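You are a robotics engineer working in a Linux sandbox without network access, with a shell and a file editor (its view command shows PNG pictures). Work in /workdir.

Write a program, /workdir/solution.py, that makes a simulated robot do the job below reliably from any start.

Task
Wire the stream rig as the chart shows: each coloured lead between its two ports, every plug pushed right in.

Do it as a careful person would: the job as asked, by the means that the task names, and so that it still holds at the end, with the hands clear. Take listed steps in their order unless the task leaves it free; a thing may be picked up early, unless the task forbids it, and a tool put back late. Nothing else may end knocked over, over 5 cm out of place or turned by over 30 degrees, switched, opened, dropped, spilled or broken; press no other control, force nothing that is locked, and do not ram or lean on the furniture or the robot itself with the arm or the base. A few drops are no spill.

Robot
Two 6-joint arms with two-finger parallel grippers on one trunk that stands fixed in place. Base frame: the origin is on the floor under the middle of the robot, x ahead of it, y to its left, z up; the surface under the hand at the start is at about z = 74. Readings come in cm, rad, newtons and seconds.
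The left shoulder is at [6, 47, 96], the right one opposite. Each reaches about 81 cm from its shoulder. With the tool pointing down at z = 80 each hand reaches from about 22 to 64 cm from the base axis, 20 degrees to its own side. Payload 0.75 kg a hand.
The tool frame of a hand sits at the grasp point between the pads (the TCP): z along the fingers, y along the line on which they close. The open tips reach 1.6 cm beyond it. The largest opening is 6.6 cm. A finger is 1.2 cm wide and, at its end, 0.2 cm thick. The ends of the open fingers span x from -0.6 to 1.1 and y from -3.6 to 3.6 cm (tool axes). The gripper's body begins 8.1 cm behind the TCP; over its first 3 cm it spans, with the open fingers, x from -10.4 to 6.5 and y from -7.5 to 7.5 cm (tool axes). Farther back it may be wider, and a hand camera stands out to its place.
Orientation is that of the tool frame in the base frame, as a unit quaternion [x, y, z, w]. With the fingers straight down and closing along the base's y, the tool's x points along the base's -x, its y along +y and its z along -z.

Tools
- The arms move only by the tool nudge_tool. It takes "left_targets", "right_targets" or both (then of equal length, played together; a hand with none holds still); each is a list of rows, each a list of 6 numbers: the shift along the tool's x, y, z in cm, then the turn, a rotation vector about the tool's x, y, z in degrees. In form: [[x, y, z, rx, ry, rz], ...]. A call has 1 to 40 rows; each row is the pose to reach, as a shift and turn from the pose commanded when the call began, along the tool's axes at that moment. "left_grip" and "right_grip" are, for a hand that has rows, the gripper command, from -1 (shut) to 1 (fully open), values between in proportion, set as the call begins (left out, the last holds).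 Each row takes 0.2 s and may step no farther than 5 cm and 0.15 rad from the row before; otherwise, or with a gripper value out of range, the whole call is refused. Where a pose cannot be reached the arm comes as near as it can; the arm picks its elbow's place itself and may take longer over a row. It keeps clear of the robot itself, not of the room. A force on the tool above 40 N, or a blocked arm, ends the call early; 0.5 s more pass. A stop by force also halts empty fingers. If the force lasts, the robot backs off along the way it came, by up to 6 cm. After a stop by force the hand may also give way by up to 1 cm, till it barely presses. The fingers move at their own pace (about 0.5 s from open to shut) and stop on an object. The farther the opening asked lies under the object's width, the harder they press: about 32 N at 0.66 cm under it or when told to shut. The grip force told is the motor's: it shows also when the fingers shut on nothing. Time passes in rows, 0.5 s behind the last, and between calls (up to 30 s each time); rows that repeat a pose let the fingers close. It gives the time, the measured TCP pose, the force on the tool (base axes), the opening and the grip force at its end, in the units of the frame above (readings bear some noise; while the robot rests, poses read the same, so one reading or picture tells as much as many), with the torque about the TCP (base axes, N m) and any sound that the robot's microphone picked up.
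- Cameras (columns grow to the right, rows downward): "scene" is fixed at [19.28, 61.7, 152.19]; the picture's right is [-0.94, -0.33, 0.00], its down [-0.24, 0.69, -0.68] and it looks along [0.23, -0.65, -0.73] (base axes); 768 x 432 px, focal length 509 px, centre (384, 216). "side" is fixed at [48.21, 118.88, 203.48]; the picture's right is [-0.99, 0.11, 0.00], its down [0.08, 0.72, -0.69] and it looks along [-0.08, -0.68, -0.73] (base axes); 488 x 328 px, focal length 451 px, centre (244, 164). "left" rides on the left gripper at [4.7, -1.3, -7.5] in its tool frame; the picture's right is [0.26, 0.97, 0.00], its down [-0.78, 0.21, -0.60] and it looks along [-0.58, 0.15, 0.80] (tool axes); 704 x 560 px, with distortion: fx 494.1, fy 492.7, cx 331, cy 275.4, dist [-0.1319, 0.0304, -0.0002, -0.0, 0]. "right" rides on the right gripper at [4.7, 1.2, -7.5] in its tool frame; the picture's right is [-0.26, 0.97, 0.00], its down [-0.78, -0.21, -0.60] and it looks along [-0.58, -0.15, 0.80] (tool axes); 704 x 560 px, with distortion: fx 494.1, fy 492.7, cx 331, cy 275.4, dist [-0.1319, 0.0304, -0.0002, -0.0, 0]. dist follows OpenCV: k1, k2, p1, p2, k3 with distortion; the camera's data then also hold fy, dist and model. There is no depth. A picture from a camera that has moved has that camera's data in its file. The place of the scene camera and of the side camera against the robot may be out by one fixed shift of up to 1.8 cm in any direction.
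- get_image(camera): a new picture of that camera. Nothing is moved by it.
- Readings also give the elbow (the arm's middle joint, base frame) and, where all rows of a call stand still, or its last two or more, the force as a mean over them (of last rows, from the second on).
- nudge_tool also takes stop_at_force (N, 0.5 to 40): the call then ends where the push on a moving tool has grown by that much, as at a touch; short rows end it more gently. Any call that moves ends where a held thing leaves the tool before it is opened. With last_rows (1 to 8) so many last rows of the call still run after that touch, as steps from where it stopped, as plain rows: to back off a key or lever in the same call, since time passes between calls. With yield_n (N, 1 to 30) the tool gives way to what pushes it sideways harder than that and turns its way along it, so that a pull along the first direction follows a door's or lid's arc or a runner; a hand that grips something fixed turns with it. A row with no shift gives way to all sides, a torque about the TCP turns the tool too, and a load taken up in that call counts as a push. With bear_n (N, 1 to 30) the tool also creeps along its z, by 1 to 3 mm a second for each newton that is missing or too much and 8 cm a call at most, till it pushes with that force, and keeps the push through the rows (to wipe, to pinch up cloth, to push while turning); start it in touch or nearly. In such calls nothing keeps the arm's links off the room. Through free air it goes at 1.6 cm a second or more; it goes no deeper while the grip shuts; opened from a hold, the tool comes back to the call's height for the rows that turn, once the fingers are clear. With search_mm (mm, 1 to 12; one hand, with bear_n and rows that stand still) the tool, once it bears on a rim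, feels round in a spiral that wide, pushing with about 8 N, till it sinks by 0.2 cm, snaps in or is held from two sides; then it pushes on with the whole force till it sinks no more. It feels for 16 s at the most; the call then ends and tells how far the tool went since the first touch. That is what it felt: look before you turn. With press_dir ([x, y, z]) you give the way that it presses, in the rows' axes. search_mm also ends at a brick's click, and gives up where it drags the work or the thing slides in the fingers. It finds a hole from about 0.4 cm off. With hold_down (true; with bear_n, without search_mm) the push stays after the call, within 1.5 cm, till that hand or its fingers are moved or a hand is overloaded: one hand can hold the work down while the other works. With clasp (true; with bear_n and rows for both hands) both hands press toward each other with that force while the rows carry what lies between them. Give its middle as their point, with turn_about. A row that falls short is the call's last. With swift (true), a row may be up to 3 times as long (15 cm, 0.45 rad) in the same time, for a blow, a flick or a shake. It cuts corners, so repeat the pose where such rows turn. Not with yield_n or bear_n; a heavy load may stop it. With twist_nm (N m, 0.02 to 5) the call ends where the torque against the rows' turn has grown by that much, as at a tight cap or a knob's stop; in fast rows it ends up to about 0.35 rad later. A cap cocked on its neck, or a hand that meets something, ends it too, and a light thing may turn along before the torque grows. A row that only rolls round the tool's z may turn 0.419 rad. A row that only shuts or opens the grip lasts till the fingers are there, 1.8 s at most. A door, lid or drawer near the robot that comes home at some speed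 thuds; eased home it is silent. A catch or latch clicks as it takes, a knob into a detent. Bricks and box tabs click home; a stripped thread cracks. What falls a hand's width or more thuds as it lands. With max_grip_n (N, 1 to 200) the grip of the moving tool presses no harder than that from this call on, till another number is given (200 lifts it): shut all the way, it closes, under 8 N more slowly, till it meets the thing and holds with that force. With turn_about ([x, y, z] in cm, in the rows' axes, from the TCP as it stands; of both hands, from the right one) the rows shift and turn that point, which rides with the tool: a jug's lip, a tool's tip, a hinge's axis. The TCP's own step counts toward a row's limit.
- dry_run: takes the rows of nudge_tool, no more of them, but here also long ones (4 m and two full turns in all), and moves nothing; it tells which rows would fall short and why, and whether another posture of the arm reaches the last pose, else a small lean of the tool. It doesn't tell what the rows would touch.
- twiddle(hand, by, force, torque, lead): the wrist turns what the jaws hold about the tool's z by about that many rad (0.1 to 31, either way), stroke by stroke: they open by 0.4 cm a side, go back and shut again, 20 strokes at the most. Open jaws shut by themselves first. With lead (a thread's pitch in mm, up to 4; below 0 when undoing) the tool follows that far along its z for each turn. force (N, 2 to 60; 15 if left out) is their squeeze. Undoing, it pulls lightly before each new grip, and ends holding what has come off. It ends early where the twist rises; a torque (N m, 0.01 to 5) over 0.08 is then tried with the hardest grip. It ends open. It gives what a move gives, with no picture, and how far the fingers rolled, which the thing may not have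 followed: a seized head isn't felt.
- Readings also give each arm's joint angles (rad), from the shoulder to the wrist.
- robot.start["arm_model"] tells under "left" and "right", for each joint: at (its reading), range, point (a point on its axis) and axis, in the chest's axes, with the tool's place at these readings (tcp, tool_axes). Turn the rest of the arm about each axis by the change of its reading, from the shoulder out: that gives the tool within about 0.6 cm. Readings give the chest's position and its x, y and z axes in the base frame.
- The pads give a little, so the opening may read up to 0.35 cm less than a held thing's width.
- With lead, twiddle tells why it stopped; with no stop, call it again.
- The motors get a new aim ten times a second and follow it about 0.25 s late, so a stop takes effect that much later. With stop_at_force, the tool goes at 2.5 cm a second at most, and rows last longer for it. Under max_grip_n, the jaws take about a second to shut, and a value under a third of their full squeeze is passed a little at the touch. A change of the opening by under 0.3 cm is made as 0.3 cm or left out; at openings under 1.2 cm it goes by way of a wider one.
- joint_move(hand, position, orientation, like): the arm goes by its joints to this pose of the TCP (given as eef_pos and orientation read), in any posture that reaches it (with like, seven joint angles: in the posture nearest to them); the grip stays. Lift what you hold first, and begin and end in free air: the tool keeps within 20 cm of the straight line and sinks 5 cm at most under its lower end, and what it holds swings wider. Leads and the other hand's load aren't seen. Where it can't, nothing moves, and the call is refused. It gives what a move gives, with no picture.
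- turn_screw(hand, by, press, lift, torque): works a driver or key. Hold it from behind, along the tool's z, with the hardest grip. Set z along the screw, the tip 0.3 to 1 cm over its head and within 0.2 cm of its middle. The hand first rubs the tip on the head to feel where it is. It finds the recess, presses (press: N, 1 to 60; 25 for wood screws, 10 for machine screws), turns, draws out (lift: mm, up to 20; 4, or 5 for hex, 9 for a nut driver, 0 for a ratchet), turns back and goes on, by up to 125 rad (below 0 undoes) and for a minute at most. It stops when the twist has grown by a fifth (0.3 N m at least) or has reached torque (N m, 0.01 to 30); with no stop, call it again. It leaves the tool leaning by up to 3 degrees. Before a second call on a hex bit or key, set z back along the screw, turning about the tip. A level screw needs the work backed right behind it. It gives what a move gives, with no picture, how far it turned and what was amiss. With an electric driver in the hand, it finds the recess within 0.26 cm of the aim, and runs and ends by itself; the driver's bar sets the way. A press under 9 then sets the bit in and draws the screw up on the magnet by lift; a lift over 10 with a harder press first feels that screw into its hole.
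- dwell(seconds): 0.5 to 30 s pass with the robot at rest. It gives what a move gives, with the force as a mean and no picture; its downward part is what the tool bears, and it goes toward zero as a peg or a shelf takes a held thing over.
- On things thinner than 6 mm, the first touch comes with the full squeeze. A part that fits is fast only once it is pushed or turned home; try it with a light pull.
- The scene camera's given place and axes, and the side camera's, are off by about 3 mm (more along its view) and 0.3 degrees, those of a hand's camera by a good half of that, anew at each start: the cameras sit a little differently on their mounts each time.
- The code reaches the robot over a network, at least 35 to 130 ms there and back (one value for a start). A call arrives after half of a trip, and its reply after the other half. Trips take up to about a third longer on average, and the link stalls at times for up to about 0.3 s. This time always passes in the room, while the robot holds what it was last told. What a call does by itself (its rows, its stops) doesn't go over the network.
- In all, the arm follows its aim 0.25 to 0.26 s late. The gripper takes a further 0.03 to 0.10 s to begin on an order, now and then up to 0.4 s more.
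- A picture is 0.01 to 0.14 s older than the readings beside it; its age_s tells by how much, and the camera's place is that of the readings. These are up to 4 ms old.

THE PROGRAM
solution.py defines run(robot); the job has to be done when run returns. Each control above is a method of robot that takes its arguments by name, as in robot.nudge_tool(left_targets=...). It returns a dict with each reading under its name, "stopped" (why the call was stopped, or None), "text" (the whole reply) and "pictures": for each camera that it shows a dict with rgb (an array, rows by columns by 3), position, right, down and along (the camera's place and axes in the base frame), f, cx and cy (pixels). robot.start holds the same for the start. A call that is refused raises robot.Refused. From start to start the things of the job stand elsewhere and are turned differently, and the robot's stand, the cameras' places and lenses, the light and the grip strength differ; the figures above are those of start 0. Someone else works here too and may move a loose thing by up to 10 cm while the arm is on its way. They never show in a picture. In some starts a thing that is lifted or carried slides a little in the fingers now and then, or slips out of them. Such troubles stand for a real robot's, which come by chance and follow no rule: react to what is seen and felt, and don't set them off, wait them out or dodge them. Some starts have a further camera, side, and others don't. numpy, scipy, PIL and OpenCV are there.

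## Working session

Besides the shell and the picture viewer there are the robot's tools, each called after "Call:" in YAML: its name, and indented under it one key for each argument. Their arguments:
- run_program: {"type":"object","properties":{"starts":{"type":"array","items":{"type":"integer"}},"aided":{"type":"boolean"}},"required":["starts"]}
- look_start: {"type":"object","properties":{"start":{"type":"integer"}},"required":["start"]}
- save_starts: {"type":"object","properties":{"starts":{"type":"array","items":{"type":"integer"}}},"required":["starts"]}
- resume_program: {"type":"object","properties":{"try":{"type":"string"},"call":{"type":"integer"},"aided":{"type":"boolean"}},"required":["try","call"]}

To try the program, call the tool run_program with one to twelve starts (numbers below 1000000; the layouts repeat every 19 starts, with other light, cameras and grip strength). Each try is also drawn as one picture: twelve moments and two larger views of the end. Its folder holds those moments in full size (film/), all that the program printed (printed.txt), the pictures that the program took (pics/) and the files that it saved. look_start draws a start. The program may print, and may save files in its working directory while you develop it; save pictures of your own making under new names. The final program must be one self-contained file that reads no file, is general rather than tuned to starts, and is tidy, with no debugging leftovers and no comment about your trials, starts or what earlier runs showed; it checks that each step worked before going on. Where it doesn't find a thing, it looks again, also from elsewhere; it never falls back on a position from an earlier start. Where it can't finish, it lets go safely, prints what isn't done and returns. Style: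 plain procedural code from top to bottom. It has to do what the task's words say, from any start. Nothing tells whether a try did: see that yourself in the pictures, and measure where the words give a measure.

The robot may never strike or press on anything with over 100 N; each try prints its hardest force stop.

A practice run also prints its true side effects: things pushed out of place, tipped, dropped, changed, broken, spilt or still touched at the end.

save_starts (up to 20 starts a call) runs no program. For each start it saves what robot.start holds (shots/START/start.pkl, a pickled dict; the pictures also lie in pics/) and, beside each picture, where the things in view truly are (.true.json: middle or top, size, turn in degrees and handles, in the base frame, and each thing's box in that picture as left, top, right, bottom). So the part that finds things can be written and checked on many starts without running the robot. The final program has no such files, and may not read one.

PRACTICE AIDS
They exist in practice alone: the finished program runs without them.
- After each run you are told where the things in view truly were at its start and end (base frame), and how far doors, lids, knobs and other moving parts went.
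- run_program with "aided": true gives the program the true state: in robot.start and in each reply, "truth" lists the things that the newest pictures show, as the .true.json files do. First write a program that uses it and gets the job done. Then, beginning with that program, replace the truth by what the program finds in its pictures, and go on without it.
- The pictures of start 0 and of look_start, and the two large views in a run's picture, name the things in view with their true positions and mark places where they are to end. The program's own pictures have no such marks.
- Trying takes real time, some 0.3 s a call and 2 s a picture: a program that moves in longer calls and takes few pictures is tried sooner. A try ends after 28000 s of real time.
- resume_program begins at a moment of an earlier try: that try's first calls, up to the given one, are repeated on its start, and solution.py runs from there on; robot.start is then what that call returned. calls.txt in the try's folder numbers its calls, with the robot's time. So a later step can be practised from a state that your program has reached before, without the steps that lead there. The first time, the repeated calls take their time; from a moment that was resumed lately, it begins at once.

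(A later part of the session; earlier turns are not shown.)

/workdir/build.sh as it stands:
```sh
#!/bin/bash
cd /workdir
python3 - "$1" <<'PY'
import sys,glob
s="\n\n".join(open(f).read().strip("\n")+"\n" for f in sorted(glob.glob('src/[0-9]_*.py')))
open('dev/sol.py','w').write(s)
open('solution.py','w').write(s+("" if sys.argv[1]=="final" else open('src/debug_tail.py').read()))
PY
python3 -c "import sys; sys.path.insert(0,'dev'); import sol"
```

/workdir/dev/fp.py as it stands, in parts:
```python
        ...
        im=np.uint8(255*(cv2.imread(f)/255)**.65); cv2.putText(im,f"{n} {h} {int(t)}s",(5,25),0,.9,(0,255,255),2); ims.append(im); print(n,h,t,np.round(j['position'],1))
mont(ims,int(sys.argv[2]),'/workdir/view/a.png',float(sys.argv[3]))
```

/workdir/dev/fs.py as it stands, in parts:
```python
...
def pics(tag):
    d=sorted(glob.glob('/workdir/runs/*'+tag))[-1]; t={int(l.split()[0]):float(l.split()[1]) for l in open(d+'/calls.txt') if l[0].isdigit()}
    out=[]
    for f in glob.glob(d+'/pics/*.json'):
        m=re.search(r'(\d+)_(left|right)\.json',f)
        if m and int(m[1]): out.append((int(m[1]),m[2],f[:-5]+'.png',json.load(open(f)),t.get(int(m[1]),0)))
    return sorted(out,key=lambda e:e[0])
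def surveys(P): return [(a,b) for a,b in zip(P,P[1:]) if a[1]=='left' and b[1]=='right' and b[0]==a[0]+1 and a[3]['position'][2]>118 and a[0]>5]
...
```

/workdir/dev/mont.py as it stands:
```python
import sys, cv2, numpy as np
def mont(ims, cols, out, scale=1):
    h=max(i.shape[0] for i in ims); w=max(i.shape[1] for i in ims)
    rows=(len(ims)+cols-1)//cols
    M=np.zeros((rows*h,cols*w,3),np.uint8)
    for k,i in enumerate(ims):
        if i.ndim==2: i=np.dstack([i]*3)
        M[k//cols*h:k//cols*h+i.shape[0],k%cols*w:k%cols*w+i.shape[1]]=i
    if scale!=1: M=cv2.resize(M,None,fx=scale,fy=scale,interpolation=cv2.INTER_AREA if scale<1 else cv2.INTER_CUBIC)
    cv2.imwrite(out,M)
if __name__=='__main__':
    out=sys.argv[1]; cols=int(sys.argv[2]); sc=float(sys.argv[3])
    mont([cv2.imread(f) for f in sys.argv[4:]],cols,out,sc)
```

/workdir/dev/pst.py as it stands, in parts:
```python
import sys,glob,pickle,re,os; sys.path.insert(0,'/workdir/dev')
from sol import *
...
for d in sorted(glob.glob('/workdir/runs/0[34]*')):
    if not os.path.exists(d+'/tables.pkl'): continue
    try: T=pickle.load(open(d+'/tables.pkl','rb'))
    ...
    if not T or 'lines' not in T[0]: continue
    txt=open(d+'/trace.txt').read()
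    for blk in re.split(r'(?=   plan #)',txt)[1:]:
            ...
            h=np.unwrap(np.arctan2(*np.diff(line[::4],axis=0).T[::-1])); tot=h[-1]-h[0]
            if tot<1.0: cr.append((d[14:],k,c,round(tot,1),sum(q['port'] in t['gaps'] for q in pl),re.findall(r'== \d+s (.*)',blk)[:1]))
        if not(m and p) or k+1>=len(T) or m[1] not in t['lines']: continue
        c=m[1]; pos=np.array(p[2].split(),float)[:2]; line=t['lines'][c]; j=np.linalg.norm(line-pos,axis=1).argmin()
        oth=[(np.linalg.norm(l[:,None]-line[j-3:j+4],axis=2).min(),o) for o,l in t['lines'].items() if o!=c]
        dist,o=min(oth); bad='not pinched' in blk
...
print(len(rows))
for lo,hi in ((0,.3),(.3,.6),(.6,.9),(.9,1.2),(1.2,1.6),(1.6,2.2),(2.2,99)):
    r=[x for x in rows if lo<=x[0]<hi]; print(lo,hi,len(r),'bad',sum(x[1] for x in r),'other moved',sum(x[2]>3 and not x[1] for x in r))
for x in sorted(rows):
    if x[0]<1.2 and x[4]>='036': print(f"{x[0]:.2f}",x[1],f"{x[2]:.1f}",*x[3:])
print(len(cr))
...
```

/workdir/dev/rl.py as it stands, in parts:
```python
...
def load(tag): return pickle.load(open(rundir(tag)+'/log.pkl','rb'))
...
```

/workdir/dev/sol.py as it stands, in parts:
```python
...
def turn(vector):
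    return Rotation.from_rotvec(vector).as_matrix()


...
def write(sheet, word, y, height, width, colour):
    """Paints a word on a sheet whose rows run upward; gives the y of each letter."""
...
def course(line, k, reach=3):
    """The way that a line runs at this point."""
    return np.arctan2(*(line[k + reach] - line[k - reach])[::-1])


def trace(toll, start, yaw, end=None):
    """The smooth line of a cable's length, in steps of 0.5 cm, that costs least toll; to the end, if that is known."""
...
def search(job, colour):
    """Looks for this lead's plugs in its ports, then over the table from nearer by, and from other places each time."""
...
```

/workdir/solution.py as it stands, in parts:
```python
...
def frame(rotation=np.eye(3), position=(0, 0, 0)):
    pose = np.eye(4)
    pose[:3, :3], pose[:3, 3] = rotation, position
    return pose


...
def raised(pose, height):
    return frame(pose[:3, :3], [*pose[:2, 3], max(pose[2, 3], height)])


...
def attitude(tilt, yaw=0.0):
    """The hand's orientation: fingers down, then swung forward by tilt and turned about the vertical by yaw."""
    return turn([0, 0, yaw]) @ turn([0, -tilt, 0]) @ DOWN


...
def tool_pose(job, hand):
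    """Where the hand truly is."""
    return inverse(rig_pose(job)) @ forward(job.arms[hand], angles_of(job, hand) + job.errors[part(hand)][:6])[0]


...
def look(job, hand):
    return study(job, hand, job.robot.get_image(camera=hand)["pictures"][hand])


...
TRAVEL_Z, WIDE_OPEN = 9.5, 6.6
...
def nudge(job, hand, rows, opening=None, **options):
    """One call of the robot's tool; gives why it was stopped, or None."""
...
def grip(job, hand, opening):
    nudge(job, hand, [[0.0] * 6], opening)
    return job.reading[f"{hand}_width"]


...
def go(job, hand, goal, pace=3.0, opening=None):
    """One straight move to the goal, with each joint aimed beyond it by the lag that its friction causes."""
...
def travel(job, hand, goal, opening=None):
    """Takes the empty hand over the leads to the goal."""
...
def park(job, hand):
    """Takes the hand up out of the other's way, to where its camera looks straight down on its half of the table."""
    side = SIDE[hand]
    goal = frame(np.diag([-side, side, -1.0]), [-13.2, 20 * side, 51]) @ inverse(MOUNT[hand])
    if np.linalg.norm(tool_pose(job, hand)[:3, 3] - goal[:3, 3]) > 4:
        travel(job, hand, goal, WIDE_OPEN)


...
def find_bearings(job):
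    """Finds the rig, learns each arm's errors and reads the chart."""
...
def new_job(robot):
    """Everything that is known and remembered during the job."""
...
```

```bash
cd /workdir/dev && cat > tb.py <<'EOF'
"""Draws the traced tables: tb.py cols TAG:k ..."""
import sys,glob,pickle; sys.path.insert(0,'/workdir/dev')
from sol import *
from mont import mont
C=dict(red=(0,0,230),orange=(0,140,255),yellow=(0,215,230),green=(0,160,0),blue=(230,80,0),purple=(200,0,150),black=(0,0,0))
def draw(t,label,s=4.4):
    im=np.full((int(32*s)+14,int(92*s),3),235,np.uint8); px=lambda p:np.int32(np.round(np.c_[(46-p[:,1])*s,-p[:,0]*s]*8))
    cv2.line(im,(0,int(27.5*s)),(999,int(27.5*s)),(180,180,180))
    for c,l in t['lines'].items():
        cv2.polylines(im,[px(l)],False,C[c],1,cv2.LINE_AA,3)
        for e in (l[6:18],l[-18:-6]): cv2.polylines(im,[px(e)],False,C[c],5,cv2.LINE_AA,3)
    cv2.putText(im,label,(3,len(im)-5),0,.45,(0,0,0)); im[:,-1]=0; im[-1]=0
    return im
if __name__=='__main__':
    ims=[]
    for a in sys.argv[2:]:
        tag,ks=a.split(':'); d=sorted(glob.glob('/workdir/runs/*'+tag))[-1]; T=pickle.load(open(d+'/tables.pkl','rb')); txt=open(d+'/trace.txt').read()
        for k in map(int,ks.split(',')):
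            b=txt.split(f'plan #{k} ')[1].split('plan #')[0]; import re; m=re.search(r'== \d+s (.*)',b)
            ims.append(draw(T[k],f"{tag} #{k} {m[1] if m else ''}"))
    mont(ims,int(sys.argv[1]),'/workdir/view/a.png')
EOF
python3 tb.py 4 044_start81:7,8,9,10 044_start42:0,1,4,5 044_start39:8,9,10,11 045_start70:1,2,3,4 045_start78:13,14,15,16 044_start51:0,1,14,15 045_start91:0,1,9,10 043_start26:9,10,11 043_start67:17
python3 - <<'EOF'
import pickle
for c in pickle.load(open('/tmp/cr.pkl','rb')):
    if c[0]>='036' and c[4]==0: print(*c)
EOF
```

```text
036_start61 0 blue -3.2 0 ['carry blue -18,29>-12']
036_start67 1 yellow 0.9 0 ['carry green -21,-44>-14']
036_start67 2 yellow 0.9 0 ['Or(-8.0,-26.9,-5;0.98)']
036_start67 3 yellow 0.9 0 ['Ol(-7.7,-22.9,39;0.98)']
036_start67 4 yellow 0.9 0 ['Gr(-10.0,-15.0,7;0.97)']
036_start67 5 yellow 0.8 0 ['Gl(-12.9,-12.5,50;0.97)']
036_start67 6 yellow 0.8 0 ['carry black -28,8>-33']
036_start67 7 yellow 0.9 0 ['carry purple -19,13>-15']
036_start67 8 yellow 0.8 0 ['carry purple -19,13>-15']
036_start67 9 yellow 0.9 0 ['carry yellow -30,-6>8']
036_start67 11 yellow -4.5 0 ['carry red -28,26>-4']
036_start67 15 yellow -5.0 0 ['Yl(-8.7,10.5,17;0.98)']
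036_start67 17 yellow -4.9 0 ['carry yellow -17,20>4']
036_start67 21 yellow -4.4 0 ['Pl(-9.7,-11.2,-0;0.98)']
036_start67 22 yellow -4.4 0 ['Pr(-11.2,-21.6,-58;0.90)']
036_start67 23 yellow -4.4 0 ['Pr(-11.7,-22.4,-61;0.83)']
036_start67 24 yellow -4.4 0 ['Pr(-7.3,-14.4,-39;0.79)']
036_start67 25 yellow -4.4 0 ['Yl(-8.8,9.8,-1;0.97)']
036_start67 26 yellow -3.7 0 ['Yr(-13.0,10.1,-3;0.98)']
036_start67 31 yellow -3.8 0 ['Yl(-9.1,10.0,4;0.98)']
036_start67 32 yellow -3.8 0 ['carry yellow -21,19>8']
036_start67 33 yellow -3.8 0 ['carry yellow -21,18>6']
036_start67 35 yellow -3.7 0 ['carry yellow -30,13>8']
036_start67 39 yellow -3.7 0 ['carry yellow -22,18>4']
036_start67 40 yellow -3.6 0 ['Yr(-13.3,9.7,-1;0.98)']
036_start67 41 yellow -4.2 0 ['Yr(-10.4,4.2,-2;0.98)']
036_start67 43 yellow -3.8 0 ['Yr(-9.4,3.7,-4;0.98)']
036_start67 46 yellow -3.9 0 ['Yr(-9.2,4.6,-5;0.98)']
036_start67 48 yellow -2.8 0 ['Yr(-17.7,10.3,78;0.89)']
036_start68 2 orange -3.9 0 ['carry orange -28,-36>-33']
036_start68 3 orange -3.9 0 ['Gr(-10.7,-27.8,4;0.98)']
036_start68 5 orange -3.8 0 ['Gl(-8.7,-16.1,21;0.97)']
036_start68 6 orange -3.9 0 ['Gr(-7.2,-25.8,-31;0.98)']
036_start68 7 orange -3.9 0 ['Ol(-11.0,-35.5,-9;0.99)']
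036_start68 14 red -3.6 0 ['Rr(-11.8,11.2,17;0.99)']
036_start68 16 yellow 0.1 0 ['carry yellow -15,45>-33']
036_start72 9 green -3.7 0 ['Or(-14.3,-24.4,37;0.98)']
036_start72 10 green -3.7 0 ['Ol(-16.2,-20.5,59;0.99)']
036_start72 11 green -3.7 0 ['Or(-8.8,-31.7,-46;0.98)']
036_start72 12 green -3.7 0 ['carry yellow -28,-9>-33']
036_start72 13 green -3.8 0 ['Pr(-10.3,-4.5,-1;0.99)']
036_start72 14 green -3.8 0 ['Pl(-8.9,0.0,44;0.98)']
036_start72 15 green -3.7 0 ['carry green -26,18>-21']
036_start72 24 yellow -3.8 0 ['Yr(-8.6,4.8,2;0.97)']
037_start1 0 orange -3.8 0 ['UNHOOK Yl(-10.2,-9.5,24;0.99)']
037_start1 1 orange -3.8 0 ['UNHOOK Yr(-9.7,-12.9,10;0.99)']
037_start1 2 orange -3.8 0 ['UNHOOK Yl(-10.5,-9.3,6;0.98)']
037_start1 3 orange -3.8 0 ['UNHOOK Yr(-9.8,-13.0,9;0.99)']
037_start1 4 orange -3.8 0 ['UNHOOK Yl(-10.5,-9.3,9;0.99)']
037_start1 5 orange -3.8 0 ['UNHOOK Yr(-10.1,-13.9,5;0.99)']
037_start1 6 orange -3.8 0 ['UNHOOK Bl(-4.9,34.3,-23;0.98)']
037_start1 7 orange -3.8 0 ['UNHOOK Br(-9.3,29.0,7;0.98)']
037_start1 8 orange -3.8 0 ['UNHOOK Bl(-10.4,33.2,10;0.98)']
037_start1 9 orange -3.8 0 ['UNHOOK Br(-9.2,28.7,9;0.98)']
037_start1 10 orange -3.8 0 ['UNHOOK Bl(-10.4,33.3,9;0.97)']
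037_start1 11 orange -3.8 0 ['UNHOOK Br(-10.4,27.7,3;0.98)']
037_start1 12 orange -3.8 0 []
038_start67 0 yellow -10.3 0 ['Yr(-8.3,1.4,11;0.97)']
038_start67 1 yellow -4.1 0 ['Yl(-13.4,3.5,59;0.97)']
038_start67 2 yellow -5.5 0 ['Yl(-5.3,5.0,70;0.97)']
038_start67 3 yellow 0.8 0 ['Yl(-10.5,7.3,31;0.97)']
038_start67 4 yellow -7.1 0 ['Yl(-24.6,13.5,172;0.97)']
038_start67 5 yellow -6.6 0 ['Yl(-15.1,18.0,104;0.98)']
038_start67 6 yellow -5.9 0 ['Yl(-24.2,23.5,167;0.98)']
038_start67 7 yellow -4.7 0 ['Yr(-7.6,19.4,-12;0.98)']
038_start67 8 yellow -4.5 0 ['Yr(-9.2,20.2,-24;0.98)']
038_start67 10 yellow -4.7 0 ['Yl(-10.2,26.5,8;0.97)']
038_start67 11 yellow -4.7 0 ['UNHOOK Rr(-9.1,29.2,3;0.99)']
038_start67 12 yellow -4.9 0 ['Yl(-12.0,27.3,23;0.97)']
039_start67 0 yellow -10.3 0 ['Yr(-8.3,1.4,11;0.97)']
039_start67 1 yellow -4.1 0 ['Yl(-13.2,3.5,58;0.93)']
039_start67 2 yellow -4.3 0 ['Yl(-12.5,-9.5,25;0.98)']
039_start67 3 yellow -4.5 0 ['Yl(-11.8,-19.6,1;0.98)']
039_start67 4 yellow -4.5 0 ['Yl(-11.8,-19.6,1;0.73)']
039_start67 6 yellow -4.7 0 ['Yl(-9.5,-19.5,-13;0.98)']
039_start67 7 yellow -4.8 0 ['Yl(-10.1,-29.5,-11;0.98)']
041_start67 0 yellow -4.0 0 ['Yr(-8.3,1.4,11;0.97)']
041_start67 2 yellow -5.0 0 ['Yl(-13.6,2.7,32;0.98)']
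041_start67 3 yellow -4.9 0 ['Yl(-13.8,10.5,30;0.96)']
041_start67 4 yellow -4.9 0 ['Yl(-13.8,10.5,30;0.71)']
042_start67 0 yellow -10.3 0 ['Yr(-8.3,1.4,11;0.97)']
042_start67 2 yellow -5.0 0 ['Yl(-13.6,3.0,39;0.98)']
042_start67 3 yellow -5.0 0 ['Yl(-14.2,10.2,32;0.96)']
042_start67 4 yellow -5.0 0 ['Yl(-14.2,10.2,32;0.70)']
043_start1 0 orange -3.8 0 ['carry yellow -25,-18>-11']
043_start1 1 orange -3.8 0 ['carry blue -22,39>32']
043_start1 2 orange -3.8 0 ['carry red -20,27>19']
043_start1 3 orange -3.8 0 ['carry purple -26,-5>-2']
043_start1 4 orange -3.8 0 ['carry yellow -26,-11>-14']
043_start1 5 orange -3.8 0 ['carry blue -27,33>29']
043_start1 6 blue -3.6 0 ['carry green -21,-33>-35']
043_start1 6 orange -3.8 0 ['carry green -21,-33>-35']
043_start1 7 blue -3.6 0 ['carry black -24,7>9']
043_start1 7 orange -3.8 0 ['carry black -24,7>9']
043_start1 8 blue -3.6 0 ['carry yellow -26,-12>-15']
043_start1 8 orange -3.8 0 ['carry yellow -26,-12>-15']
043_start1 9 blue -3.6 0 ['carry blue -35,28>33']
043_start1 9 orange -3.8 0 ['carry blue -35,28>33']
043_start1 10 orange -3.8 0 ['carry yellow -27,-16>-15']
043_start1 11 orange -3.8 0 ['carry blue -22,20>31']
043_start1 12 orange -3.8 0 ['carry red -26,20>20']
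043_start1 13 orange -3.8 0 ['carry purple -26,-0>-1']
043_start1 14 orange -3.8 0 ['carry yellow -27,-17>-16']
043_start1 15 orange -3.8 0 ['carry blue -26,32>34']
043_start1 16 orange -3.8 0 ['carry green -26,-33>-31']
043_start1 17 orange -3.8 0 ['carry black -26,10>9']
043_start1 20 orange -3.8 0 []
043_start16 7 green -3.7 0 ['carry black -19,11>10']
043_start16 8 green -3.7 0 ['carry yellow -26,-11>-9']
043_start16 9 green -3.7 0 ['carry blue -23,25>35']
043_start16 10 green -3.7 0 ['carry yellow -26,-9>-10']
043_start16 11 green -3.7 0 ['carry blue -27,34>32']
043_start16 12 green -3.7 0 ['carry red -25,21>21']
043_start16 13 green -3.7 0 ['carry purple -26,-2>1']
043_start16 14 green -3.7 0 ['carry yellow -26,-10>-8']
043_start16 15 green -3.7 0 ['carry blue -26,34>32']
043_start16 16 green -3.7 0 ['carry green -28,-26>-33']
043_start26 4 purple -3.2 0 ['carry yellow -26,-8>-11']
043_start26 5 purple -3.3 0 ['carry blue -28,27>32']
043_start26 6 purple -3.2 0 ['carry green -22,-30>-35']
043_start26 7 purple -3.2 0 ['carry black -26,11>11']
043_start26 8 purple -3.4 0 ['carry yellow -26,-11>-14']
043_start26 9 purple -3.4 0 ['carry blue -27,34>32']
043_start26 9 yellow -5.1 0 ['carry blue -27,34>32']
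043_start26 10 purple -3.4 0 ['carry yellow -29,-20>-14']
043_start26 11 purple -3.4 0 ['carry blue -26,33>33']
043_start26 11 yellow -5.2 0 ['carry blue -26,33>33']
043_start26 12 purple -3.4 0 ['carry red -25,19>21']
043_start26 12 yellow -5.2 0 ['carry red -25,19>21']
043_start26 13 purple -3.4 0 ['carry purple -29,1>6']
043_start26 13 yellow -5.2 0 ['carry purple -29,1>6']
043_start26 14 yellow -5.2 0 ['carry yellow -29,-19>-14']
043_start26 19 yellow -4.7 0 ['carry blue -26,31>30']
043_start26 20 yellow -4.7 0 []
043_start67 9 black -3.9 0 ['carry blue -24,34>35']
043_start67 10 black -3.9 0 ['carry yellow -26,0>-1']
043_start67 11 black -3.9 0 ['carry blue -29,35>29']
043_start67 13 black -3.9 0 ['carry purple -19,12>8']
043_start67 17 black -4.2 0 ['carry black -27,11>3']
044_start39 1 orange -3.8 0 ['carry yellow -25,-18>9']
044_start39 2 orange -3.8 0 ['Yr(-9.8,5.2,-5;0.99)']
044_start39 3 orange -3.8 0 ['Yl(-6.5,12.9,30;0.98)']
044_start39 4 orange -3.8 0 ['carry red -20,27>9']
044_start39 5 orange -3.8 0 ['Bl(-4.9,34.3,-23;0.99)']
044_start39 6 orange -3.8 0 ['carry green -21,-33>-14']
044_start39 8 orange -3.8 0 ['Ol(-11.0,-22.5,24;0.98)']
044_start42 1 red 0.9 0 ['carry blue -26,-9>28']
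044_start42 2 red 0.9 0 ['carry blue -26,-9>32']
044_start46 9 black -3.5 0 ['Yl(-11.6,2.3,3;0.99)']
044_start46 9 purple -3.7 0 ['Yl(-11.6,2.3,3;0.99)']
044_start46 10 black -3.5 0 ['Yr(-8.8,-4.2,-46;0.99)']
044_start46 11 black -3.5 0 ['carry red -25,-24>10']
044_start46 11 purple -3.7 0 ['carry red -25,-24>10']
044_start46 12 black -3.5 0 ['Gr(-12.3,-17.8,1;0.98)']
044_start46 12 purple -3.7 0 ['Gr(-12.3,-17.8,1;0.98)']
044_start46 13 black -3.5 0 ['Gl(-10.0,-13.4,51;0.97)']
044_start46 14 black -3.5 0 ['Kl(-11.7,24.9,-5;0.83)']
044_start46 15 purple -3.7 0 ['Kr(-10.9,22.1,-89;0.92)']
044_start46 19 purple -3.7 0 ['carry purple -25,-33>-4']
044_start51 8 red -3.8 0 ['Bl(-8.7,34.0,0;0.99)']
044_start51 9 red -3.8 0 ['Br(-9.5,25.7,16;0.96)']
044_start51 10 red -3.8 0 ['Br(-12.9,16.5,-74;0.98)']
044_start51 11 red -3.8 0 ['carry black -20,7>18']
044_start51 12 red -3.8 0 ['Kl(-10.4,22.8,6;0.97)']
044_start51 13 red -3.8 0 ['Kr(-9.0,16.6,-37;0.75)']
044_start51 14 red -3.8 0 ['carry purple -27,-2>18']
044_start51 15 red -3.8 0 ['carry purple -26,17>-8']
044_start51 16 red -3.8 0 ['carry yellow -25,17>6']
044_start51 17 red -3.8 0 ['Yl(-10.5,3.2,-28;0.99)']
044_start51 18 red -3.8 0 ['Yr(-8.7,-0.4,-48;0.98)']
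044_start51 19 red -3.8 0 ['Pr(-10.8,12.7,1;0.98)']
044_start51 20 red -3.8 0 ['Pl(-11.2,19.8,81;0.98)']
044_start51 21 red -3.8 0 ['carry red -26,-20>10']
044_start51 22 red -3.7 0 ['Rl(-12.3,6.6,41;0.92)']
044_start51 23 red -3.9 0 ['Rl(-11.4,6.6,37;0.97)']
044_start51 24 red -4.1 0 ['Rl(-9.8,11.4,26;0.98)']
044_start51 25 red -4.1 0 ['Rr(-10.5,4.3,-29;0.97)']
045_start100 21 green -3.6 0 ['Or(-15.7,-22.3,26;0.98)']
045_start100 22 green -3.6 0 ['Ol(-14.6,-19.1,74;0.98)']
045_start100 23 green -3.6 0 ['Gr(-14.9,-8.1,-43;0.95)']
045_start58 0 orange -3.8 0 ['carry red -20,27>16']
045_start58 1 orange -3.8 0 ['Bl(-4.9,34.3,-23;0.99)']
045_start58 2 orange -3.8 0 ['Br(-4.7,27.9,-20;0.99)']
045_start58 3 orange -3.8 0 ['carry black -24,8>32']
045_start58 4 orange -3.8 0 ['carry yellow -25,-18>8']
045_start58 5 orange -3.8 0 ['carry green -21,-33>-14']
045_start58 6 orange -3.8 0 ['Ol(-11.0,-22.5,24;0.98)']
045_start78 16 blue -4.2 0 ['carry black -27,3>33']
045_start80 0 blue -3.2 0 ['carry blue -18,29>-12']
045_start80 1 blue -3.0 0 ['carry red -28,30>18']
045_start80 2 blue -3.0 0 ['carry black -24,4>33']
045_start80 3 blue -3.0 0 ['Kr(-9.5,32.2,5;0.96)']
045_start80 4 blue -3.0 0 ['Kl(-9.0,36.8,46;0.90)']
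045_start80 5 blue -3.0 0 ['carry blue -25,-14>32']
045_start91 10 red -3.5 0 ['UNHOOK Kl(-10.1,-1.8,-16;0.93)']
045_start91 11 red -3.5 0 ['Br(-4.0,19.2,-20;0.99)']
045_start91 15 red -3.5 0 ['Kr(-10.9,12.2,-88;0.93)']
045_start91 18 red -3.7 0 ['Yl(-11.1,4.5,-21;0.98)']
045_start91 19 red -3.7 0 ['Yr(-10.3,0.5,-52;0.98)']
045_start91 20 red -3.7 0 ['carry red -25,19>10']
```

View /workdir/view/a.png

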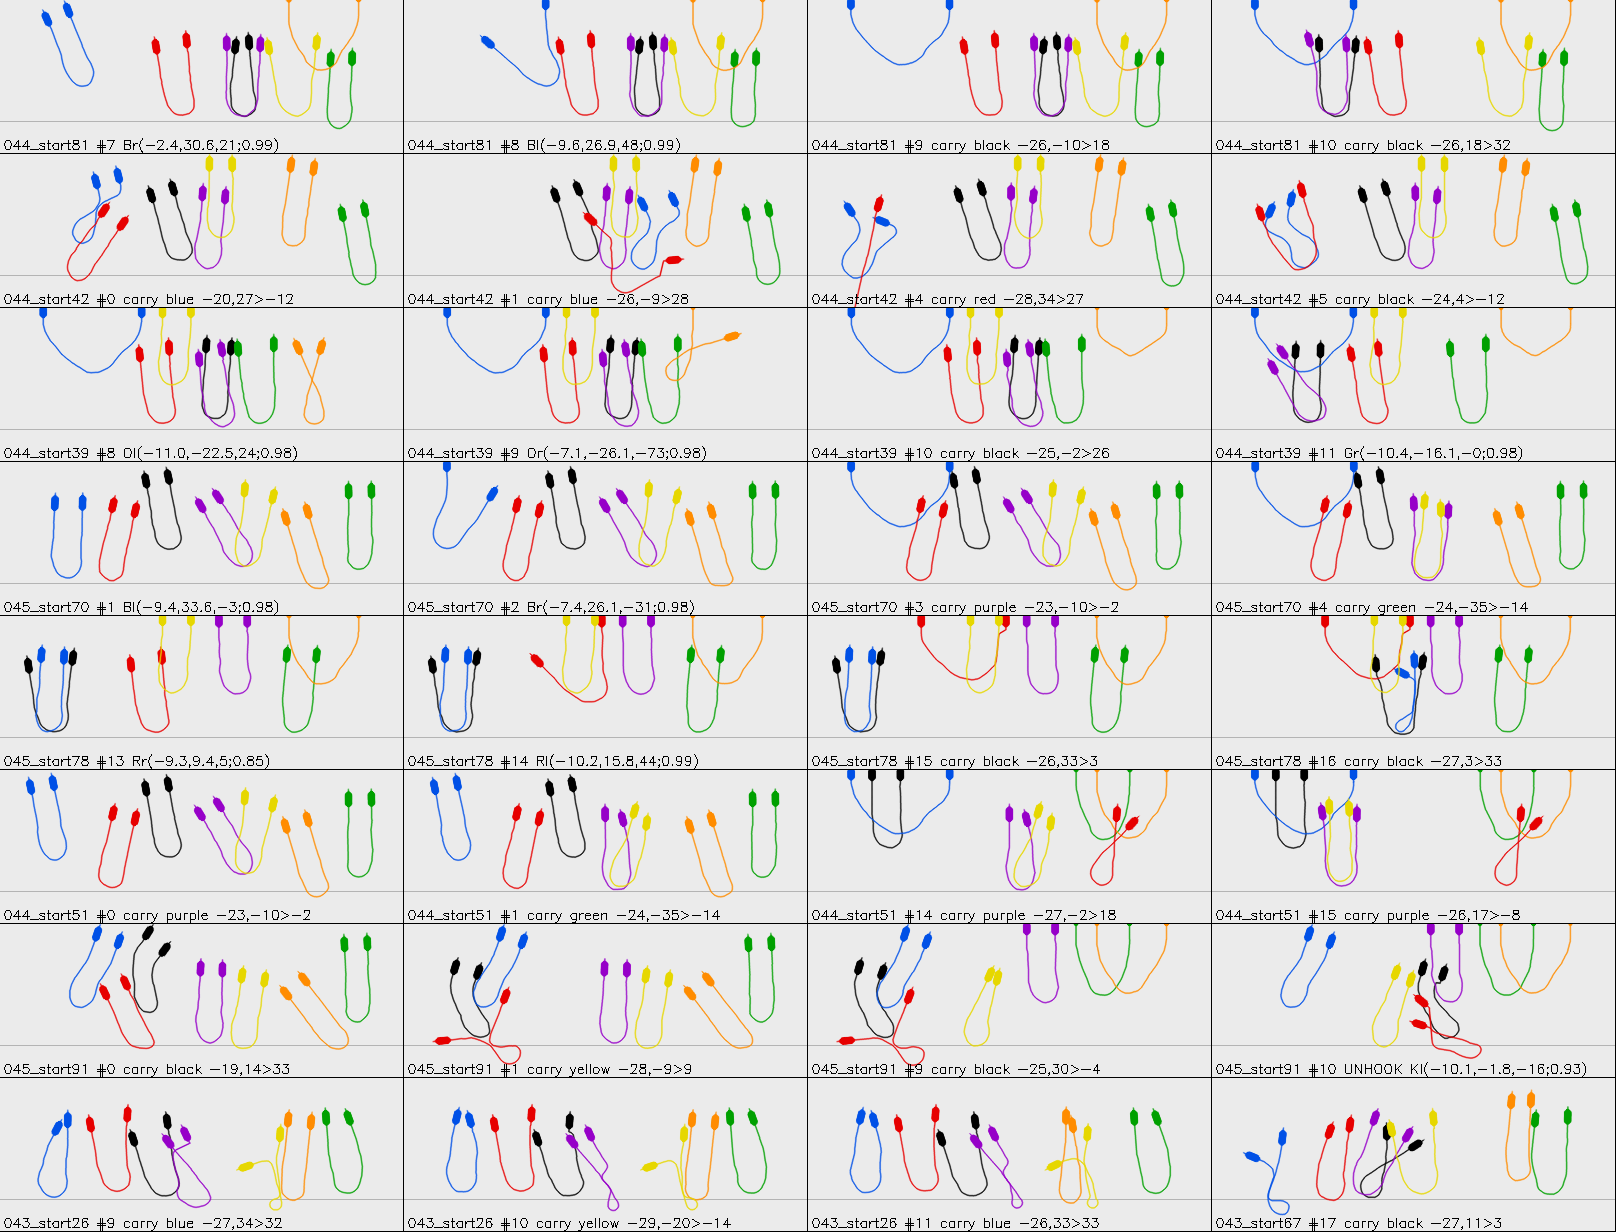

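```bash
cd /workdir/dev && grep -h -c "finger landed" ../runs/0[34]*/trace.txt | paste -sd+ | bc; for f in ../runs/04[45]*/trace.txt; do grep -B5 "finger landed" $f | grep -E "take_hold|   take " | sed -E 's/ +/ /g' | cut -c1-125; done | head -70
python3 - <<'EOF'
s=open('pst.py').read()
s=s.replace("oth=[(np.linalg.norm(l[:,None]-line[j-3:j+4],axis=2).min(),o)","a=course(line,j); R=turn([0,0,a])[:2,:2]; oth=[((abs((l-line[j])@R)*[1.15,1]).max(1).min(),o)")
s=s.replace("((0,.3),(.3,.6),(.6,.9),(.9,1.2),(1.2,1.6),(1.6,2.2),(2.2,99))","((0,.6),(.6,.8),(.8,1),(1,1.2),(1.2,1.4),(1.4,1.6),(1.6,2.2),(2.2,99))")
s=s.replace("if x[0]<1.2 and x[4]>='036'","if abs(x[3])>=9 and x[0]>1.2 and not x[1]")
exec(s)
EOF
```

```text
 1324.9 l take_hold/settle/go [-10.31 -3.05 3.8 ] [-50. -0. 20.] F [ 1. -0. -3.] w 2.88 
 1326.2 l take_hold/settle/go [-9.98 -3.55 2.86] [-50. -0. 22.] F [-1. 3. 4.] w 2.88 
 1327.0 l move_plug/take_hold/go [-10.01 -3.58 2.83] [-50. -0. 22.] F [-1. 2. 4.] w 2.88 
 1328.1 l take_hold/let_go/grip [-10.15 -3.59 2.54] [-50. 0. 21.] F [-4. 6. 2.] w 5.47 
 1329.3 l take_hold/let_go/go [-10.92 -3.32 4.86] [-50. 0. 20.] F [ 6. -9. -5.] w 5.47 
 943.2 l take_hold/settle/go [-12.39 6.88 3.56] [39. 0. -1.] F [ 1. 0. -4.] w 2.79 
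 944.4 l take_hold/settle/go [-12.22 6.42 2.69] [39. -1. -2.] F [-4. 6. 6.] w 2.77 
 945.2 l move_plug/take_hold/go [-12.22 6.42 2.69] [39. -1. -2.] F [-4. 6. 7.] w 2.77 
 946.6 l take_hold/let_go/grip [-12.25 6.39 2.7 ] [39. -1. -2.] F [-0. -1. 0.] w 5.38 
 947.9 l take_hold/let_go/go [-12.96 6.52 4.88] [39. -0. -1.] F [ 8. -12. -3.] w 5.38 
 984.9 l take_hold/settle/go [-10.12 11.58 4.04] [24. 0. 11.] F [ 2. -2. -4.] w 2.89 
 986.0 l take_hold/settle/go [-9.53 11.44 2.73] [24. -1. 11.] F [-3. 5. 3.] w 2.89 
 986.8 l move_plug/take_hold/go [-9.52 11.43 2.73] [24. -1. 11.] F [-3. 5. 3.] w 2.89 
 987.8 l take_hold/let_go/grip [-9.54 11.39 2.68] [24. -1. 11.] F [-3. 4. 2.] w 5.47 
 989.0 l take_hold/let_go/go [-10.26 11.57 5.15] [24. 0. 11.] F [ 6. -10. -3.] w 5.47 
 597.0 r take_hold/settle/go [-8.96 -2.87 3.71] [ 3. -0. 19.] F [ 4. 5. -4.] w 3.04 
 598.2 r take_hold/settle/go [-8.57 -2.52 2.7 ] [ 3. 1. 20.] F [-6. -9. 2.] w 3.04 
 599.0 r move_plug/take_hold/go [-8.56 -2.49 2.7 ] [ 3. 1. 20.] F [-6. -8. 2.] w 3.04 
 600.0 r take_hold/let_go/grip [-8.48 -2.42 2.73] [ 3. 1. 20.] F [-7. -9. 2.] w 5.63 
 601.2 r take_hold/let_go/go [-9.12 -2.6 5.42] [ 3. 0. 20.] F [ 8. 11. -3.] w 5.63 
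 701.7 r take_hold/settle/go [-8.75 -0.66 4. ] [39. 0. 24.] F [ 5. 8. -4.] w 3.08 
 702.9 r take_hold/settle/go [-8.75 -0.34 2.78] [39. 0. 25.] F [-4. -5. 3.] w 3.08 
 703.7 r move_plug/take_hold/go [-8.76 -0.32 2.65] [39. 0. 25.] F [-4. -7. 3.] w 3.08 
 704.7 r take_hold/let_go/grip [-8.67 -0.28 2.68] [39. 0. 25.] F [-1. -3. 2.] w 5.67 
 705.9 r take_hold/let_go/go [-9.26 -0.4 5.2 ] [39. -0. 25.] F [ 7. 9. -4.] w 5.67 
 722.3 r take_hold/settle/go [-8.8 -0.56 4.47] [38. 0. 20.] F [ 9. 11. -3.] w 3.08 
 723.5 r take_hold/settle/go [-8.66 -0.28 3.15] [39. 0. 20.] F [-5. -5. 3.] w 3.08 
 724.2 r move_plug/take_hold/go [-8.65 -0.27 3.15] [39. 0. 20.] F [-4. -5. 2.] w 3.08 
 725.2 r take_hold/let_go/grip [-8.59 -0.32 3.04] [39. -0. 20.] F [-7. -9. 2.] w 5.67 
 726.4 r take_hold/let_go/go [-9.3 -0.57 5.53] [39. 0. 20.] F [ 8. 10. -4.] w 5.67 
 1087.1 r take_hold/settle/go [-2.65 -4.68 7.28] [-0. -0. 35.] F [ 8. 10. -5.] w 2.76 
 1088.3 r take_hold/settle/go [-2.18 -4.86 6.25] [ 0. 1. 35.] F [0. 0. 2.] w 2.76 
 1089.1 r push_again/take_hold/go [-2.18 -4.87 6.23] [-0. 1. 35.] F [1. 0. 2.] w 2.76 
 1090.1 r take_hold/let_go/grip [-2.24 -5.03 5.89] [ 0. 0. 35.] F [-3. -3. 2.] w 5.39 
 1091.5 r take_hold/let_go/go [-2.81 -5.04 8.71] [ 0. -0. 35.] F [ 8. 10. -3.] w 5.39 
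 44.5 l take_hold/settle/go [-3.56 8.14 3.93] [22. 0. 25.] F [ 1. -1. -4.] w 3.5 
 45.7 l take_hold/settle/go [-2.87 7.95 2.82] [22. -1. 25.] F [-6. 6. 1.] w 3.5 
 46.5 l move_plug/take_hold/go [-2.84 7.93 2.79] [22. -1. 25.] F [-6. 6. 2.] w 3.5 
 47.4 l take_hold/let_go/grip [-2.83 7.93 2.78] [22. -1. 25.] F [-4. 4. 2.] w 6.12 
 48.6 l take_hold/let_go/go [-3.54 7.98 5.28] [22. -1. 25.] F [ 7. -8. -3.] w 6.12 
 612.6 l take_hold/settle/go [-9.21 -1.31 4.32] [-44. -0. 21.] F [ 0. -1. -4.] w 2.7 
 614.1 l take_hold/settle/go [-8.94 -1.34 2.66] [-43. -0. 21.] F [-4. 5. 3.] w 2.7 
 614.9 l move_plug/take_hold/go [-8.93 -1.35 2.65] [-43. -0. 21.] F [-3. 4. 4.] w 2.7 
 615.9 l take_hold/let_go/grip [-8.83 -1.26 2.67] [-43. -0. 21.] F [-4. 3. 3.] w 5.24 
 617.1 l take_hold/let_go/go [-9.6 -1.13 4.98] [-44. -0. 20.] F [ 7. -8. -4.] w 5.28 
 990.3 r take_hold/settle/go [-12.12 -10.23 3.94] [49. 0. 11.] F [-5. -6. 1.] w 2.66 
 991.3 r take_hold/settle/go [-11.8 -9.9 3.06] [50. -0. 12.] F [-2. -2. 14.] w 2.66 
 992.1 r move_plug/take_hold/go [-11.77 -9.86 3.06] [50. -0. 12.] F [-1. -1. 14.] w 2.66 
 993.1 r take_hold/let_go/grip [-12.03 -9.79 2.72] [50. -0. 12.] F [-2. 0. 8.] w 5.28 
 994.3 r take_hold/let_go/go [-12.42 -10.16 5.03] [49. -0. 11.] F [ 6. 6. -4.] w 5.24 
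 846.9 l move_plug/take_hold/grip [-8.85 2.97 3.34] [-9. 0. 15.] F [ 7. -10. -3.] w 2.9 
 848.1 l take_hold/settle/go [-8.66 2.17 3.13] [-10. -1. 17.] F [-4. 4. 8.] w 2.87 
 848.9 l move_plug/take_hold/go [-8.66 2.13 3.1 ] [-10. -1. 17.] F [-4. 2. 7.] w 2.87 
 849.9 l take_hold/let_go/grip [-8.72 2.09 2.81] [-10. -1. 16.] F [-5. 3. 5.] w 5.42 
 851.1 l take_hold/let_go/go [-9.33 2.73 4.97] [-9. -0. 16.] F [ 7. -8. -4.] w 5.46 
 925.5 l take_hold/settle/go [-10.61 -3.44 3.8 ] [-52. -0. 20.] F [ 7. -10. -4.] w 2.69 
 926.6 l take_hold/settle/go [-10.21 -3.87 2.94] [-52. 0. 22.] F [-6. 6. 5.] w 2.69 
 927.5 l move_plug/take_hold/go [-10.19 -3.89 2.93] [-52. 0. 22.] F [-4. 6. 4.] w 2.69 
 928.4 l take_hold/let_go/grip [-10.17 -3.81 2.58] [-52. 0. 21.] F [-5. 8. 3.] w 5.28 
 929.8 l take_hold/let_go/go [-10.87 -3.59 5.06] [-52. 0. 20.] F [ 6. -9. -5.] w 5.28 
 944.2 l take_hold/settle/go [-10.15 -3.7 4.36] [-53. -0. 15.] F [-7. 7. 2.] w 2.69 
 945.4 l take_hold/settle/go [-9.81 -3.77 3.04] [-54. -0. 16.] F [ 1. -2. 6.] w 2.69 
 946.2 l move_plug/take_hold/go [-9.8 -3.8 2.98] [-54. -0. 16.] F [ 2. -3. 7.] w 2.69 
 947.2 l take_hold/let_go/grip [-9.82 -3.29 2.31] [-53. 0. 15.] F [-3. 4. 2.] w 5.28 
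 948.6 l take_hold/let_go/go [-10.65 -3.42 5. ] [-54. 0. 15.] F [ 6. -7. -5.] w 5.28 
 631.2 r take_hold/settle/go [-9.09 1.08 2.64] [40. 0. 26.] F [-5. -7. 3.] w 2.81 
 632.2 r take_hold/settle/go [-9.02 1.04 2.48] [41. 0. 26.] F [1. 3. 6.] w 2.77 
 633.0 r move_plug/take_hold/go [-9.15 0.77 1.93] [41. -0. 25.] F [1. 1. 4.] w 2.81 
 634.0 r take_hold/let_go/grip [-9.53 1.07 1.92] [41. -0. 26.] F [-0. 2. 6.] w 5.38 
 635.3 r take_hold/let_go/go [-10.01 0.77 4.36] [41. -0. 25.] F [ 5. 8. -4.] w 5.38 
455
0 0.6 25 bad 3 other moved 20
0.6 0.8 6 bad 1 other moved 3
0.8 1 3 bad 1 other moved 1
1 1.2 5 bad 0 other moved 0
1.2 1.4 6 bad 2 other moved 2
1.4 1.6 4 bad 0 other moved 0
1.6 2.2 14 bad 1 other moved 0
2.2 99 392 bad 28 other moved 6
1.21 False 22.5 -9 044_start51 14 purple yellow ['0.4']
1.26 False 3.1 -9 036_start67 42 black yellow ['0.29']
1.50 False 0.5 25 035_start16 7 red blue ['0.28']
1.70 False 0.1 -11 043_start67 2 red blue ['0.29']
1.75 False 0.3 10 036_start72 0 black red ['0.32']
1.93 False 0.1 11 043_start67 12 red black ['0.29']
1.98 False 0.0 15 044_start46 7 black yellow ['0.3']
2.07 False 1.1 15 036_start67 6 black yellow ['0.29']
2.14 False 0.1 -14 036_start72 12 yellow purple ['0.29']
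2.17 False 0.0 9 045_start91 13 black red ['0.25']
2.82 False 0.1 15 036_start72 5 black yellow ['0.29']
2.87 False 8.5 -14 043_start26 14 yellow orange ['0.38']
2.90 False 7.4 -10 035_start7 4 orange green ['0.33']
3.04 False 0.0 -10 044_start74 11 red black ['0.33']
3.68 False 0.0 -13 032_start55 14 red black ['0.3']
3.86 False 0.0 10 043_start26 5 blue red ['0.29']
4.07 False 0.1 -12 036_start68 13 red blue ['0.24']
4.23 False 0.0 12 043_start67 15 blue red ['0.32']
4.29 False 0.0 -9 045_start70 7 green purple ['0.32']
4.31 False 0.2 14 043_start67 7 black yellow ['0.29']
4.58 False 0.0 -11 036_start61 5 blue orange ['0.3']
4.84 False 0.0 -9 043_start1 17 black red ['0.3']
4.90 False 0.2 -9 044_start44 2 yellow purple ['0.28']
5.11 False 0.0 11 044_start46 11 red purple ['0.3']
5.16 False 0.1 9 043_start1 16 green orange ['0.3']
5.17 False 0.1 16 032_start48 5 black yellow ['0.31']
5.32 False 0.0 13 045_start100 20 green orange ['0.27']
5.52 False 0.0 -12 043_start1 18 yellow orange ['0.3']
5.61 False 0.0 12 043_start16 16 green orange ['0.34']
5.74 False 0.1 15 036_start67 9 yellow purple ['0.25']
6.03 False 0.0 -15 044_start41 0 black red ['0.32']
6.05 False 0.0 -12 032_start47 10 black red ['0.3']
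6.10 False 0.0 -9 043_start1 8 yellow purple ['0.33']
6.20 False 0.1 14 044_start66 9 black purple ['0.29']
6.24 False 0.0 -9 043_start1 14 yellow orange ['0.3']
6.27 False 0.0 -9 044_start74 1 yellow orange ['0.3']
6.40 False 0.0 -9 032_start55 2 yellow orange ['0.27']
6.41 False 0.0 12 043_start1 15 blue red ['0.33']
6.62 False 0.1 9 045_start70 5 green purple ['0.32']
6.71 False 0.1 14 044_start66 14 yellow green ['0.26']
6.81 False 0.0 11 045_start49 10 red blue ['0.29']
6.82 False 0.0 9 043_start1 13 purple black ['0.3']
6.93 False 0.0 -64 036_start67 33 yellow blue ['0.29']
6.98 False 0.0 -12 043_start1 12 red black ['0.3']
7.00 False 0.0 -16 036_start68 1 orange yellow ['0.32']
7.04 False 0.0 -24 036_start57 6 red black ['0.24']
7.11 False 0.0 -9 043_start1 10 yellow orange ['0.3']
7.17 False 0.0 12 044_start51 7 red blue ['0.27']
7.17 False 0.0 -60 036_start67 39 yellow blue ['0.32']
7.19 False 0.0 -13 044_start52 8 green orange ['0.28']
7.20 False 0.0 19 043_start16 5 blue red ['0.28']
7.25 False 1.4 17 032_start53 14 yellow purple ['0.28']
7.60 False 0.1 18 045_start91 1 yellow purple ['0.29']
7.67 False 0.4 9 045_start91 20 red black ['0.27']
7.77 False 0.0 57 032_start53 31 black blue ['0.32']
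7.82 False 0.0 57 032_start53 34 black blue ['0.32']
8.16 False 0.0 57 032_start53 7 black blue ['0.32']
8.23 False 0.2 13 044_start51 21 red green ['0.3']
8.32 False 0.0 -14 043_start26 18 yellow purple ['0.22']
8.40 False 1.5 -16 034_start6 0 blue red ['0.32']
8.65 False 0.0 52 032_start53 51 black blue ['0.24']
9.19 False 0.1 -38 035_start7 3 green orange ['0.3']
9.35 False 0.6 14 035_start6 0 blue red ['0.28']
9.37 False 0.1 57 032_start53 39 black blue ['0.32']
9.45 False 2.3 -10 034_start7 2 orange green ['0.33']
9.73 False 0.0 15 043_start1 19 blue red ['0.27']
9.99 False 0.0 57 032_start53 42 black blue ['0.32']
10.23 False 0.0 52 032_start53 45 black blue ['0.28']
10.39 False 0.0 57 032_start53 44 black blue ['0.32']
10.48 False 0.0 -9 032_start48 32 black purple ['0.29']
10.94 False 0.0 -12 036_start67 29 black orange ['0.29']
11.59 False 0.1 12 032_start55 4 green orange ['0.34']
11.82 False 0.1 12 044_start74 2 green orange ['0.33']
11.90 False 0.1 13 036_start72 20 yellow orange ['0.32']
12.11 False 0.1 -15 043_start67 11 blue red ['0.32']
12.74 False 0.0 57 032_start53 41 black blue ['0.32']
12.78 False 0.0 -10 043_start67 1 blue red ['0.32']
13.01 False 0.0 57 032_start53 38 black blue ['0.36']
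13.54 False 0.0 -16 043_start26 1 blue red ['0.34']
15.36 False 0.0 15 043_start16 6 green orange ['0.34']
15.55 False 0.0 30 035_start1 1 blue red ['0.3']
22.61 False 0.0 27 035_start7 1 blue red ['0.3']
24.48 False 0.8 30 035_start16 1 blue red ['0.31']
364bash: bc: command not found
```

```bash
cd /workdir && ls runs | grep -E "^0(3[7-9]|4[0-2])"; tail -25 runs/042*/solution.py | cut -c1-200 | tail -12; head -3 runs/042*/calls.txt; ls dev; sed -n 336,358p runs/046_start103/calls.txt | tr '\n' ';'; cat runs/046_start103/pics/343_left.json | head -c 900
```

```text
037_start1
037_start16
037_start2
037_start8
038_start67
039_start67
040_start26
040_start67
041_start67
042_start67
run = _run

_next, _count = next_step, []
def next_step(job):
    _count.append(1)
    if len(_count) > 15 or job.wiring and all(p in job.gaps for p in ports_of(job, "yellow")): return True
    return _next(job)
_wrap("take_hold", lambda r, job, *a: _t("   EDGE", r, job.reading[job.held["hand"] + "_width"]))
_plan = plan
def plan(job, table):
    ps = [p for p in table.plugs if p["colour"] == "yellow" and p["port"] not in job.gaps]
    return [(min(ps, key=lambda p: job.misses[p["port"]] + job.offers[p["port"]] - 0.01 * middle(p)[0]), None)]
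1 0.1 s get_image
2 1.4 s get_image
3 6.2 s nudge_tool
__pycache__
a1.py
a2.py
a3.py
arm.py
ba0.pkl
cache_0.pkl
cache_1.pkl
cache_10.pkl
cache_11.pkl
cache_12.pkl
cache_13.pkl
cache_14.pkl
cache_15.pkl
cache_16.pkl
cache_17.pkl
cache_18.pkl
cache_2.pkl
cache_3.pkl
cache_4.pkl
cache_5.pkl
cache_6.pkl
cache_7.pkl
cache_8.pkl
cache_9.pkl
cal4.pkl
cal8.pkl
core.py
dbg.py
e8.py
ed.py
elbow.pkl
exp1.py
exp10.py
exp11.py
exp12.py
exp13.py
exp2.py
exp3.py
exp4.py
exp5.py
exp6.py
exp7.py
exp8.py
exp9.py
fdiff.py
fing.py
fp.py
fs.py
ins.py
jobs.pkl
land.pkl
letters.pkl
lib.py
m_003_start0.pkl
mate.npy
meas.py
mont.py
p_003_start0.pkl
plug.py
pst.py
rl.py
sfm.py
sfm2.py
show.py
sm.py
sol.py
sol_before.py
sq.py
startviews.pkl
t_all.py
t_b2.py
t_blk.py
t_cal.py
t_chart.py
t_col.py
t_cov.py
t_cr.py
t_elbow.py
t_fit.py
t_fr.py
t_fr2.py
t_ik.py
t_land.py
t_land2.py
t_lay.py
t_lk.py
t_loc.py
t_mate.py
t_ov.py
t_ov2.py
t_ovl.py
t_pk.py
t_pl.py
t_pl2.py
t_plan.py
t_reg.py
t_reg2.py
t_shape.py
t_shots.py
t_tab.py
t_tip.py
t_top.py
t_uh.py
t_un.py
t_w.py
t_x.py
tb.py
tex0.png
tex1.png
tex2.png
top.py
words.py
words2.py
336 508.7 s nudge_tool;337 509.5 s nudge_tool;338 511.7 s nudge_tool;339 512.7 s nudge_tool;340 513.9 s nudge_tool;341 515.0 s nudge_tool;342 518.5 s nudge_tool;343 522.1 s nudge_tool;344 522.2 s get_image;345 522.8 s get_image;346 528.9 s nudge_tool;347 532.6 s nudge_tool;348 533.7 s nudge_tool;349 534.7 s nudge_tool;350 535.5 s nudge_tool;351 537.6 s nudge_tool;352 539.0 s nudge_tool;353 540.0 s nudge_tool;354 541.2 s nudge_tool;355 542.2 s nudge_tool;356 545.8 s nudge_tool;357 549.5 s nudge_tool;358 549.5 s get_image;{"position": [29.23, 17.22, 88.69], "right": [-0.4563, 0.8885, -0.0488], "down": [0.4899, 0.2967, 0.8198], "along": [0.7428, 0.3502, -0.5706], "f": 494.1, "cx":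 331.0, "cy": 275.4, "fy": 492.7, "dist": [-0.1319, 0.0304, -0.0002, -0.0, 0], "model": "radial", "age_s": 0.026}
```

```bash
cd /workdir/dev && python3 - <<'EOF'
s=open('fs.py').read()
s=s.replace("    return sorted(out,key=lambda e:e[0])","""    out=sorted(out,key=lambda e:e[0]); G=[l.split() for l in open(d+'/calls.txt') if 'get_image' in l]
    return [(e[0],e[1],e[2],e[3]|{'call':int(g[0])},float(g[1])) for e,g in zip(out,G)]""")
open('fs.py','w').write(s)
from fs import *
P=pics('046_start103'); print(len(P)); print([(e[0],e[3]['call'],e[4]) for e in P if 336<e[0]<357])
P=pics('046_start108'); S=surveys(P); print([(k,S[k][0][3]['call']) for k in range(20)])
EOF
sed -n 284,312p ../runs/046_start103/calls.txt | tr '\n' ';'
```

```text
537
[(340, 299, 440.9), (341, 300, 441.5), (343, 302, 447.0), (352, 310, 456.7), (353, 311, 457.3), (355, 313, 462.0)]
[(0, 22), (1, 42), (2, 80), (3, 107), (4, 129), (5, 158), (6, 180), (7, 200), (8, 232), (9, 264), (10, 297), (11, 329), (12, 351), (13, 373), (14, 395), (15, 424), (16, 445), (17, 465), (18, 487), (19, 505)]
284 414.9 s nudge_tool;285 415.9 s nudge_tool;286 417.5 s nudge_tool;287 419.1 s nudge_tool;288 421.1 s nudge_tool;289 423.3 s nudge_tool;290 424.9 s nudge_tool;291 426.3 s nudge_tool;292 428.3 s nudge_tool;293 429.9 s nudge_tool;294 430.9 s nudge_tool;295 432.1 s nudge_tool;296 433.0 s nudge_tool;297 436.8 s nudge_tool;298 440.8 s nudge_tool;299 440.9 s get_image;300 441.5 s get_image;301 446.9 s nudge_tool;302 447.0 s get_image;303 448.5 s nudge_tool;304 449.5 s nudge_tool;305 450.3 s nudge_tool;306 451.3 s nudge_tool;307 452.4 s nudge_tool;308 453.4 s nudge_tool;309 456.6 s nudge_tool;310 456.7 s get_image;311 457.3 s get_image;312 461.9 s nudge_tool;
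```

```bash
cd /workdir && cp solution.py old/sol_046.py && cp -r src old/src_046 && ./build.sh dbg && grep -n "arm_model" runs/042*/solution.py | head -3; cat >> solution.py <<'EOF'

def _main(robot):
    job = new_job(robot)
    hand = "left"
    print("shut", grip(job, hand, 0)); grip(job, hand, WIDE_OPEN)
    find_bearings(job)
    park(job, "right")
    def check(name):
        go(job, hand, raised(tool_pose(job, hand), 30)); w = grip(job, hand, 0); look(job, hand); grip(job, hand, 4); print(name, w, flush=True); return w < 0.15
    for name, tilt, roll, way in (("drag+y", 0, 0, [0, 5, 0]), ("drag-y", 0, 0, [0, -5, 0]), ("drag-x", 0, 0, [-4, 0, 0]), ("tilt back", 0.75, 0, [-5, 0, 0]), ("roll+", 0, 0.5, [0, -5, 0]), ("roll-", 0, -0.5, [0, 5, 0])):
        pose = frame(turn([roll, 0, 0]) @ attitude(tilt), [-19, 30, 5])
        try:
            travel(job, hand, pose, 4)
            down = (-pose[2, :3]).tolist()
            nudge(job, hand, [[0.0] * 6] * 20, bear_n=15, press_dir=down)
            step = pose[:3, :3].T @ way
            nudge(job, hand, [np.r_[step * k / 10, 0, 0, 0].tolist() for k in range(1, 11)], bear_n=15, press_dir=down)
        except Amiss as e:
            print(e)
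        if check(name): break
EOF
```

```text
274:    model, chest = start["arm_model"][hand], frame(np.transpose(start["chest axes"]), start["chest position"])
```

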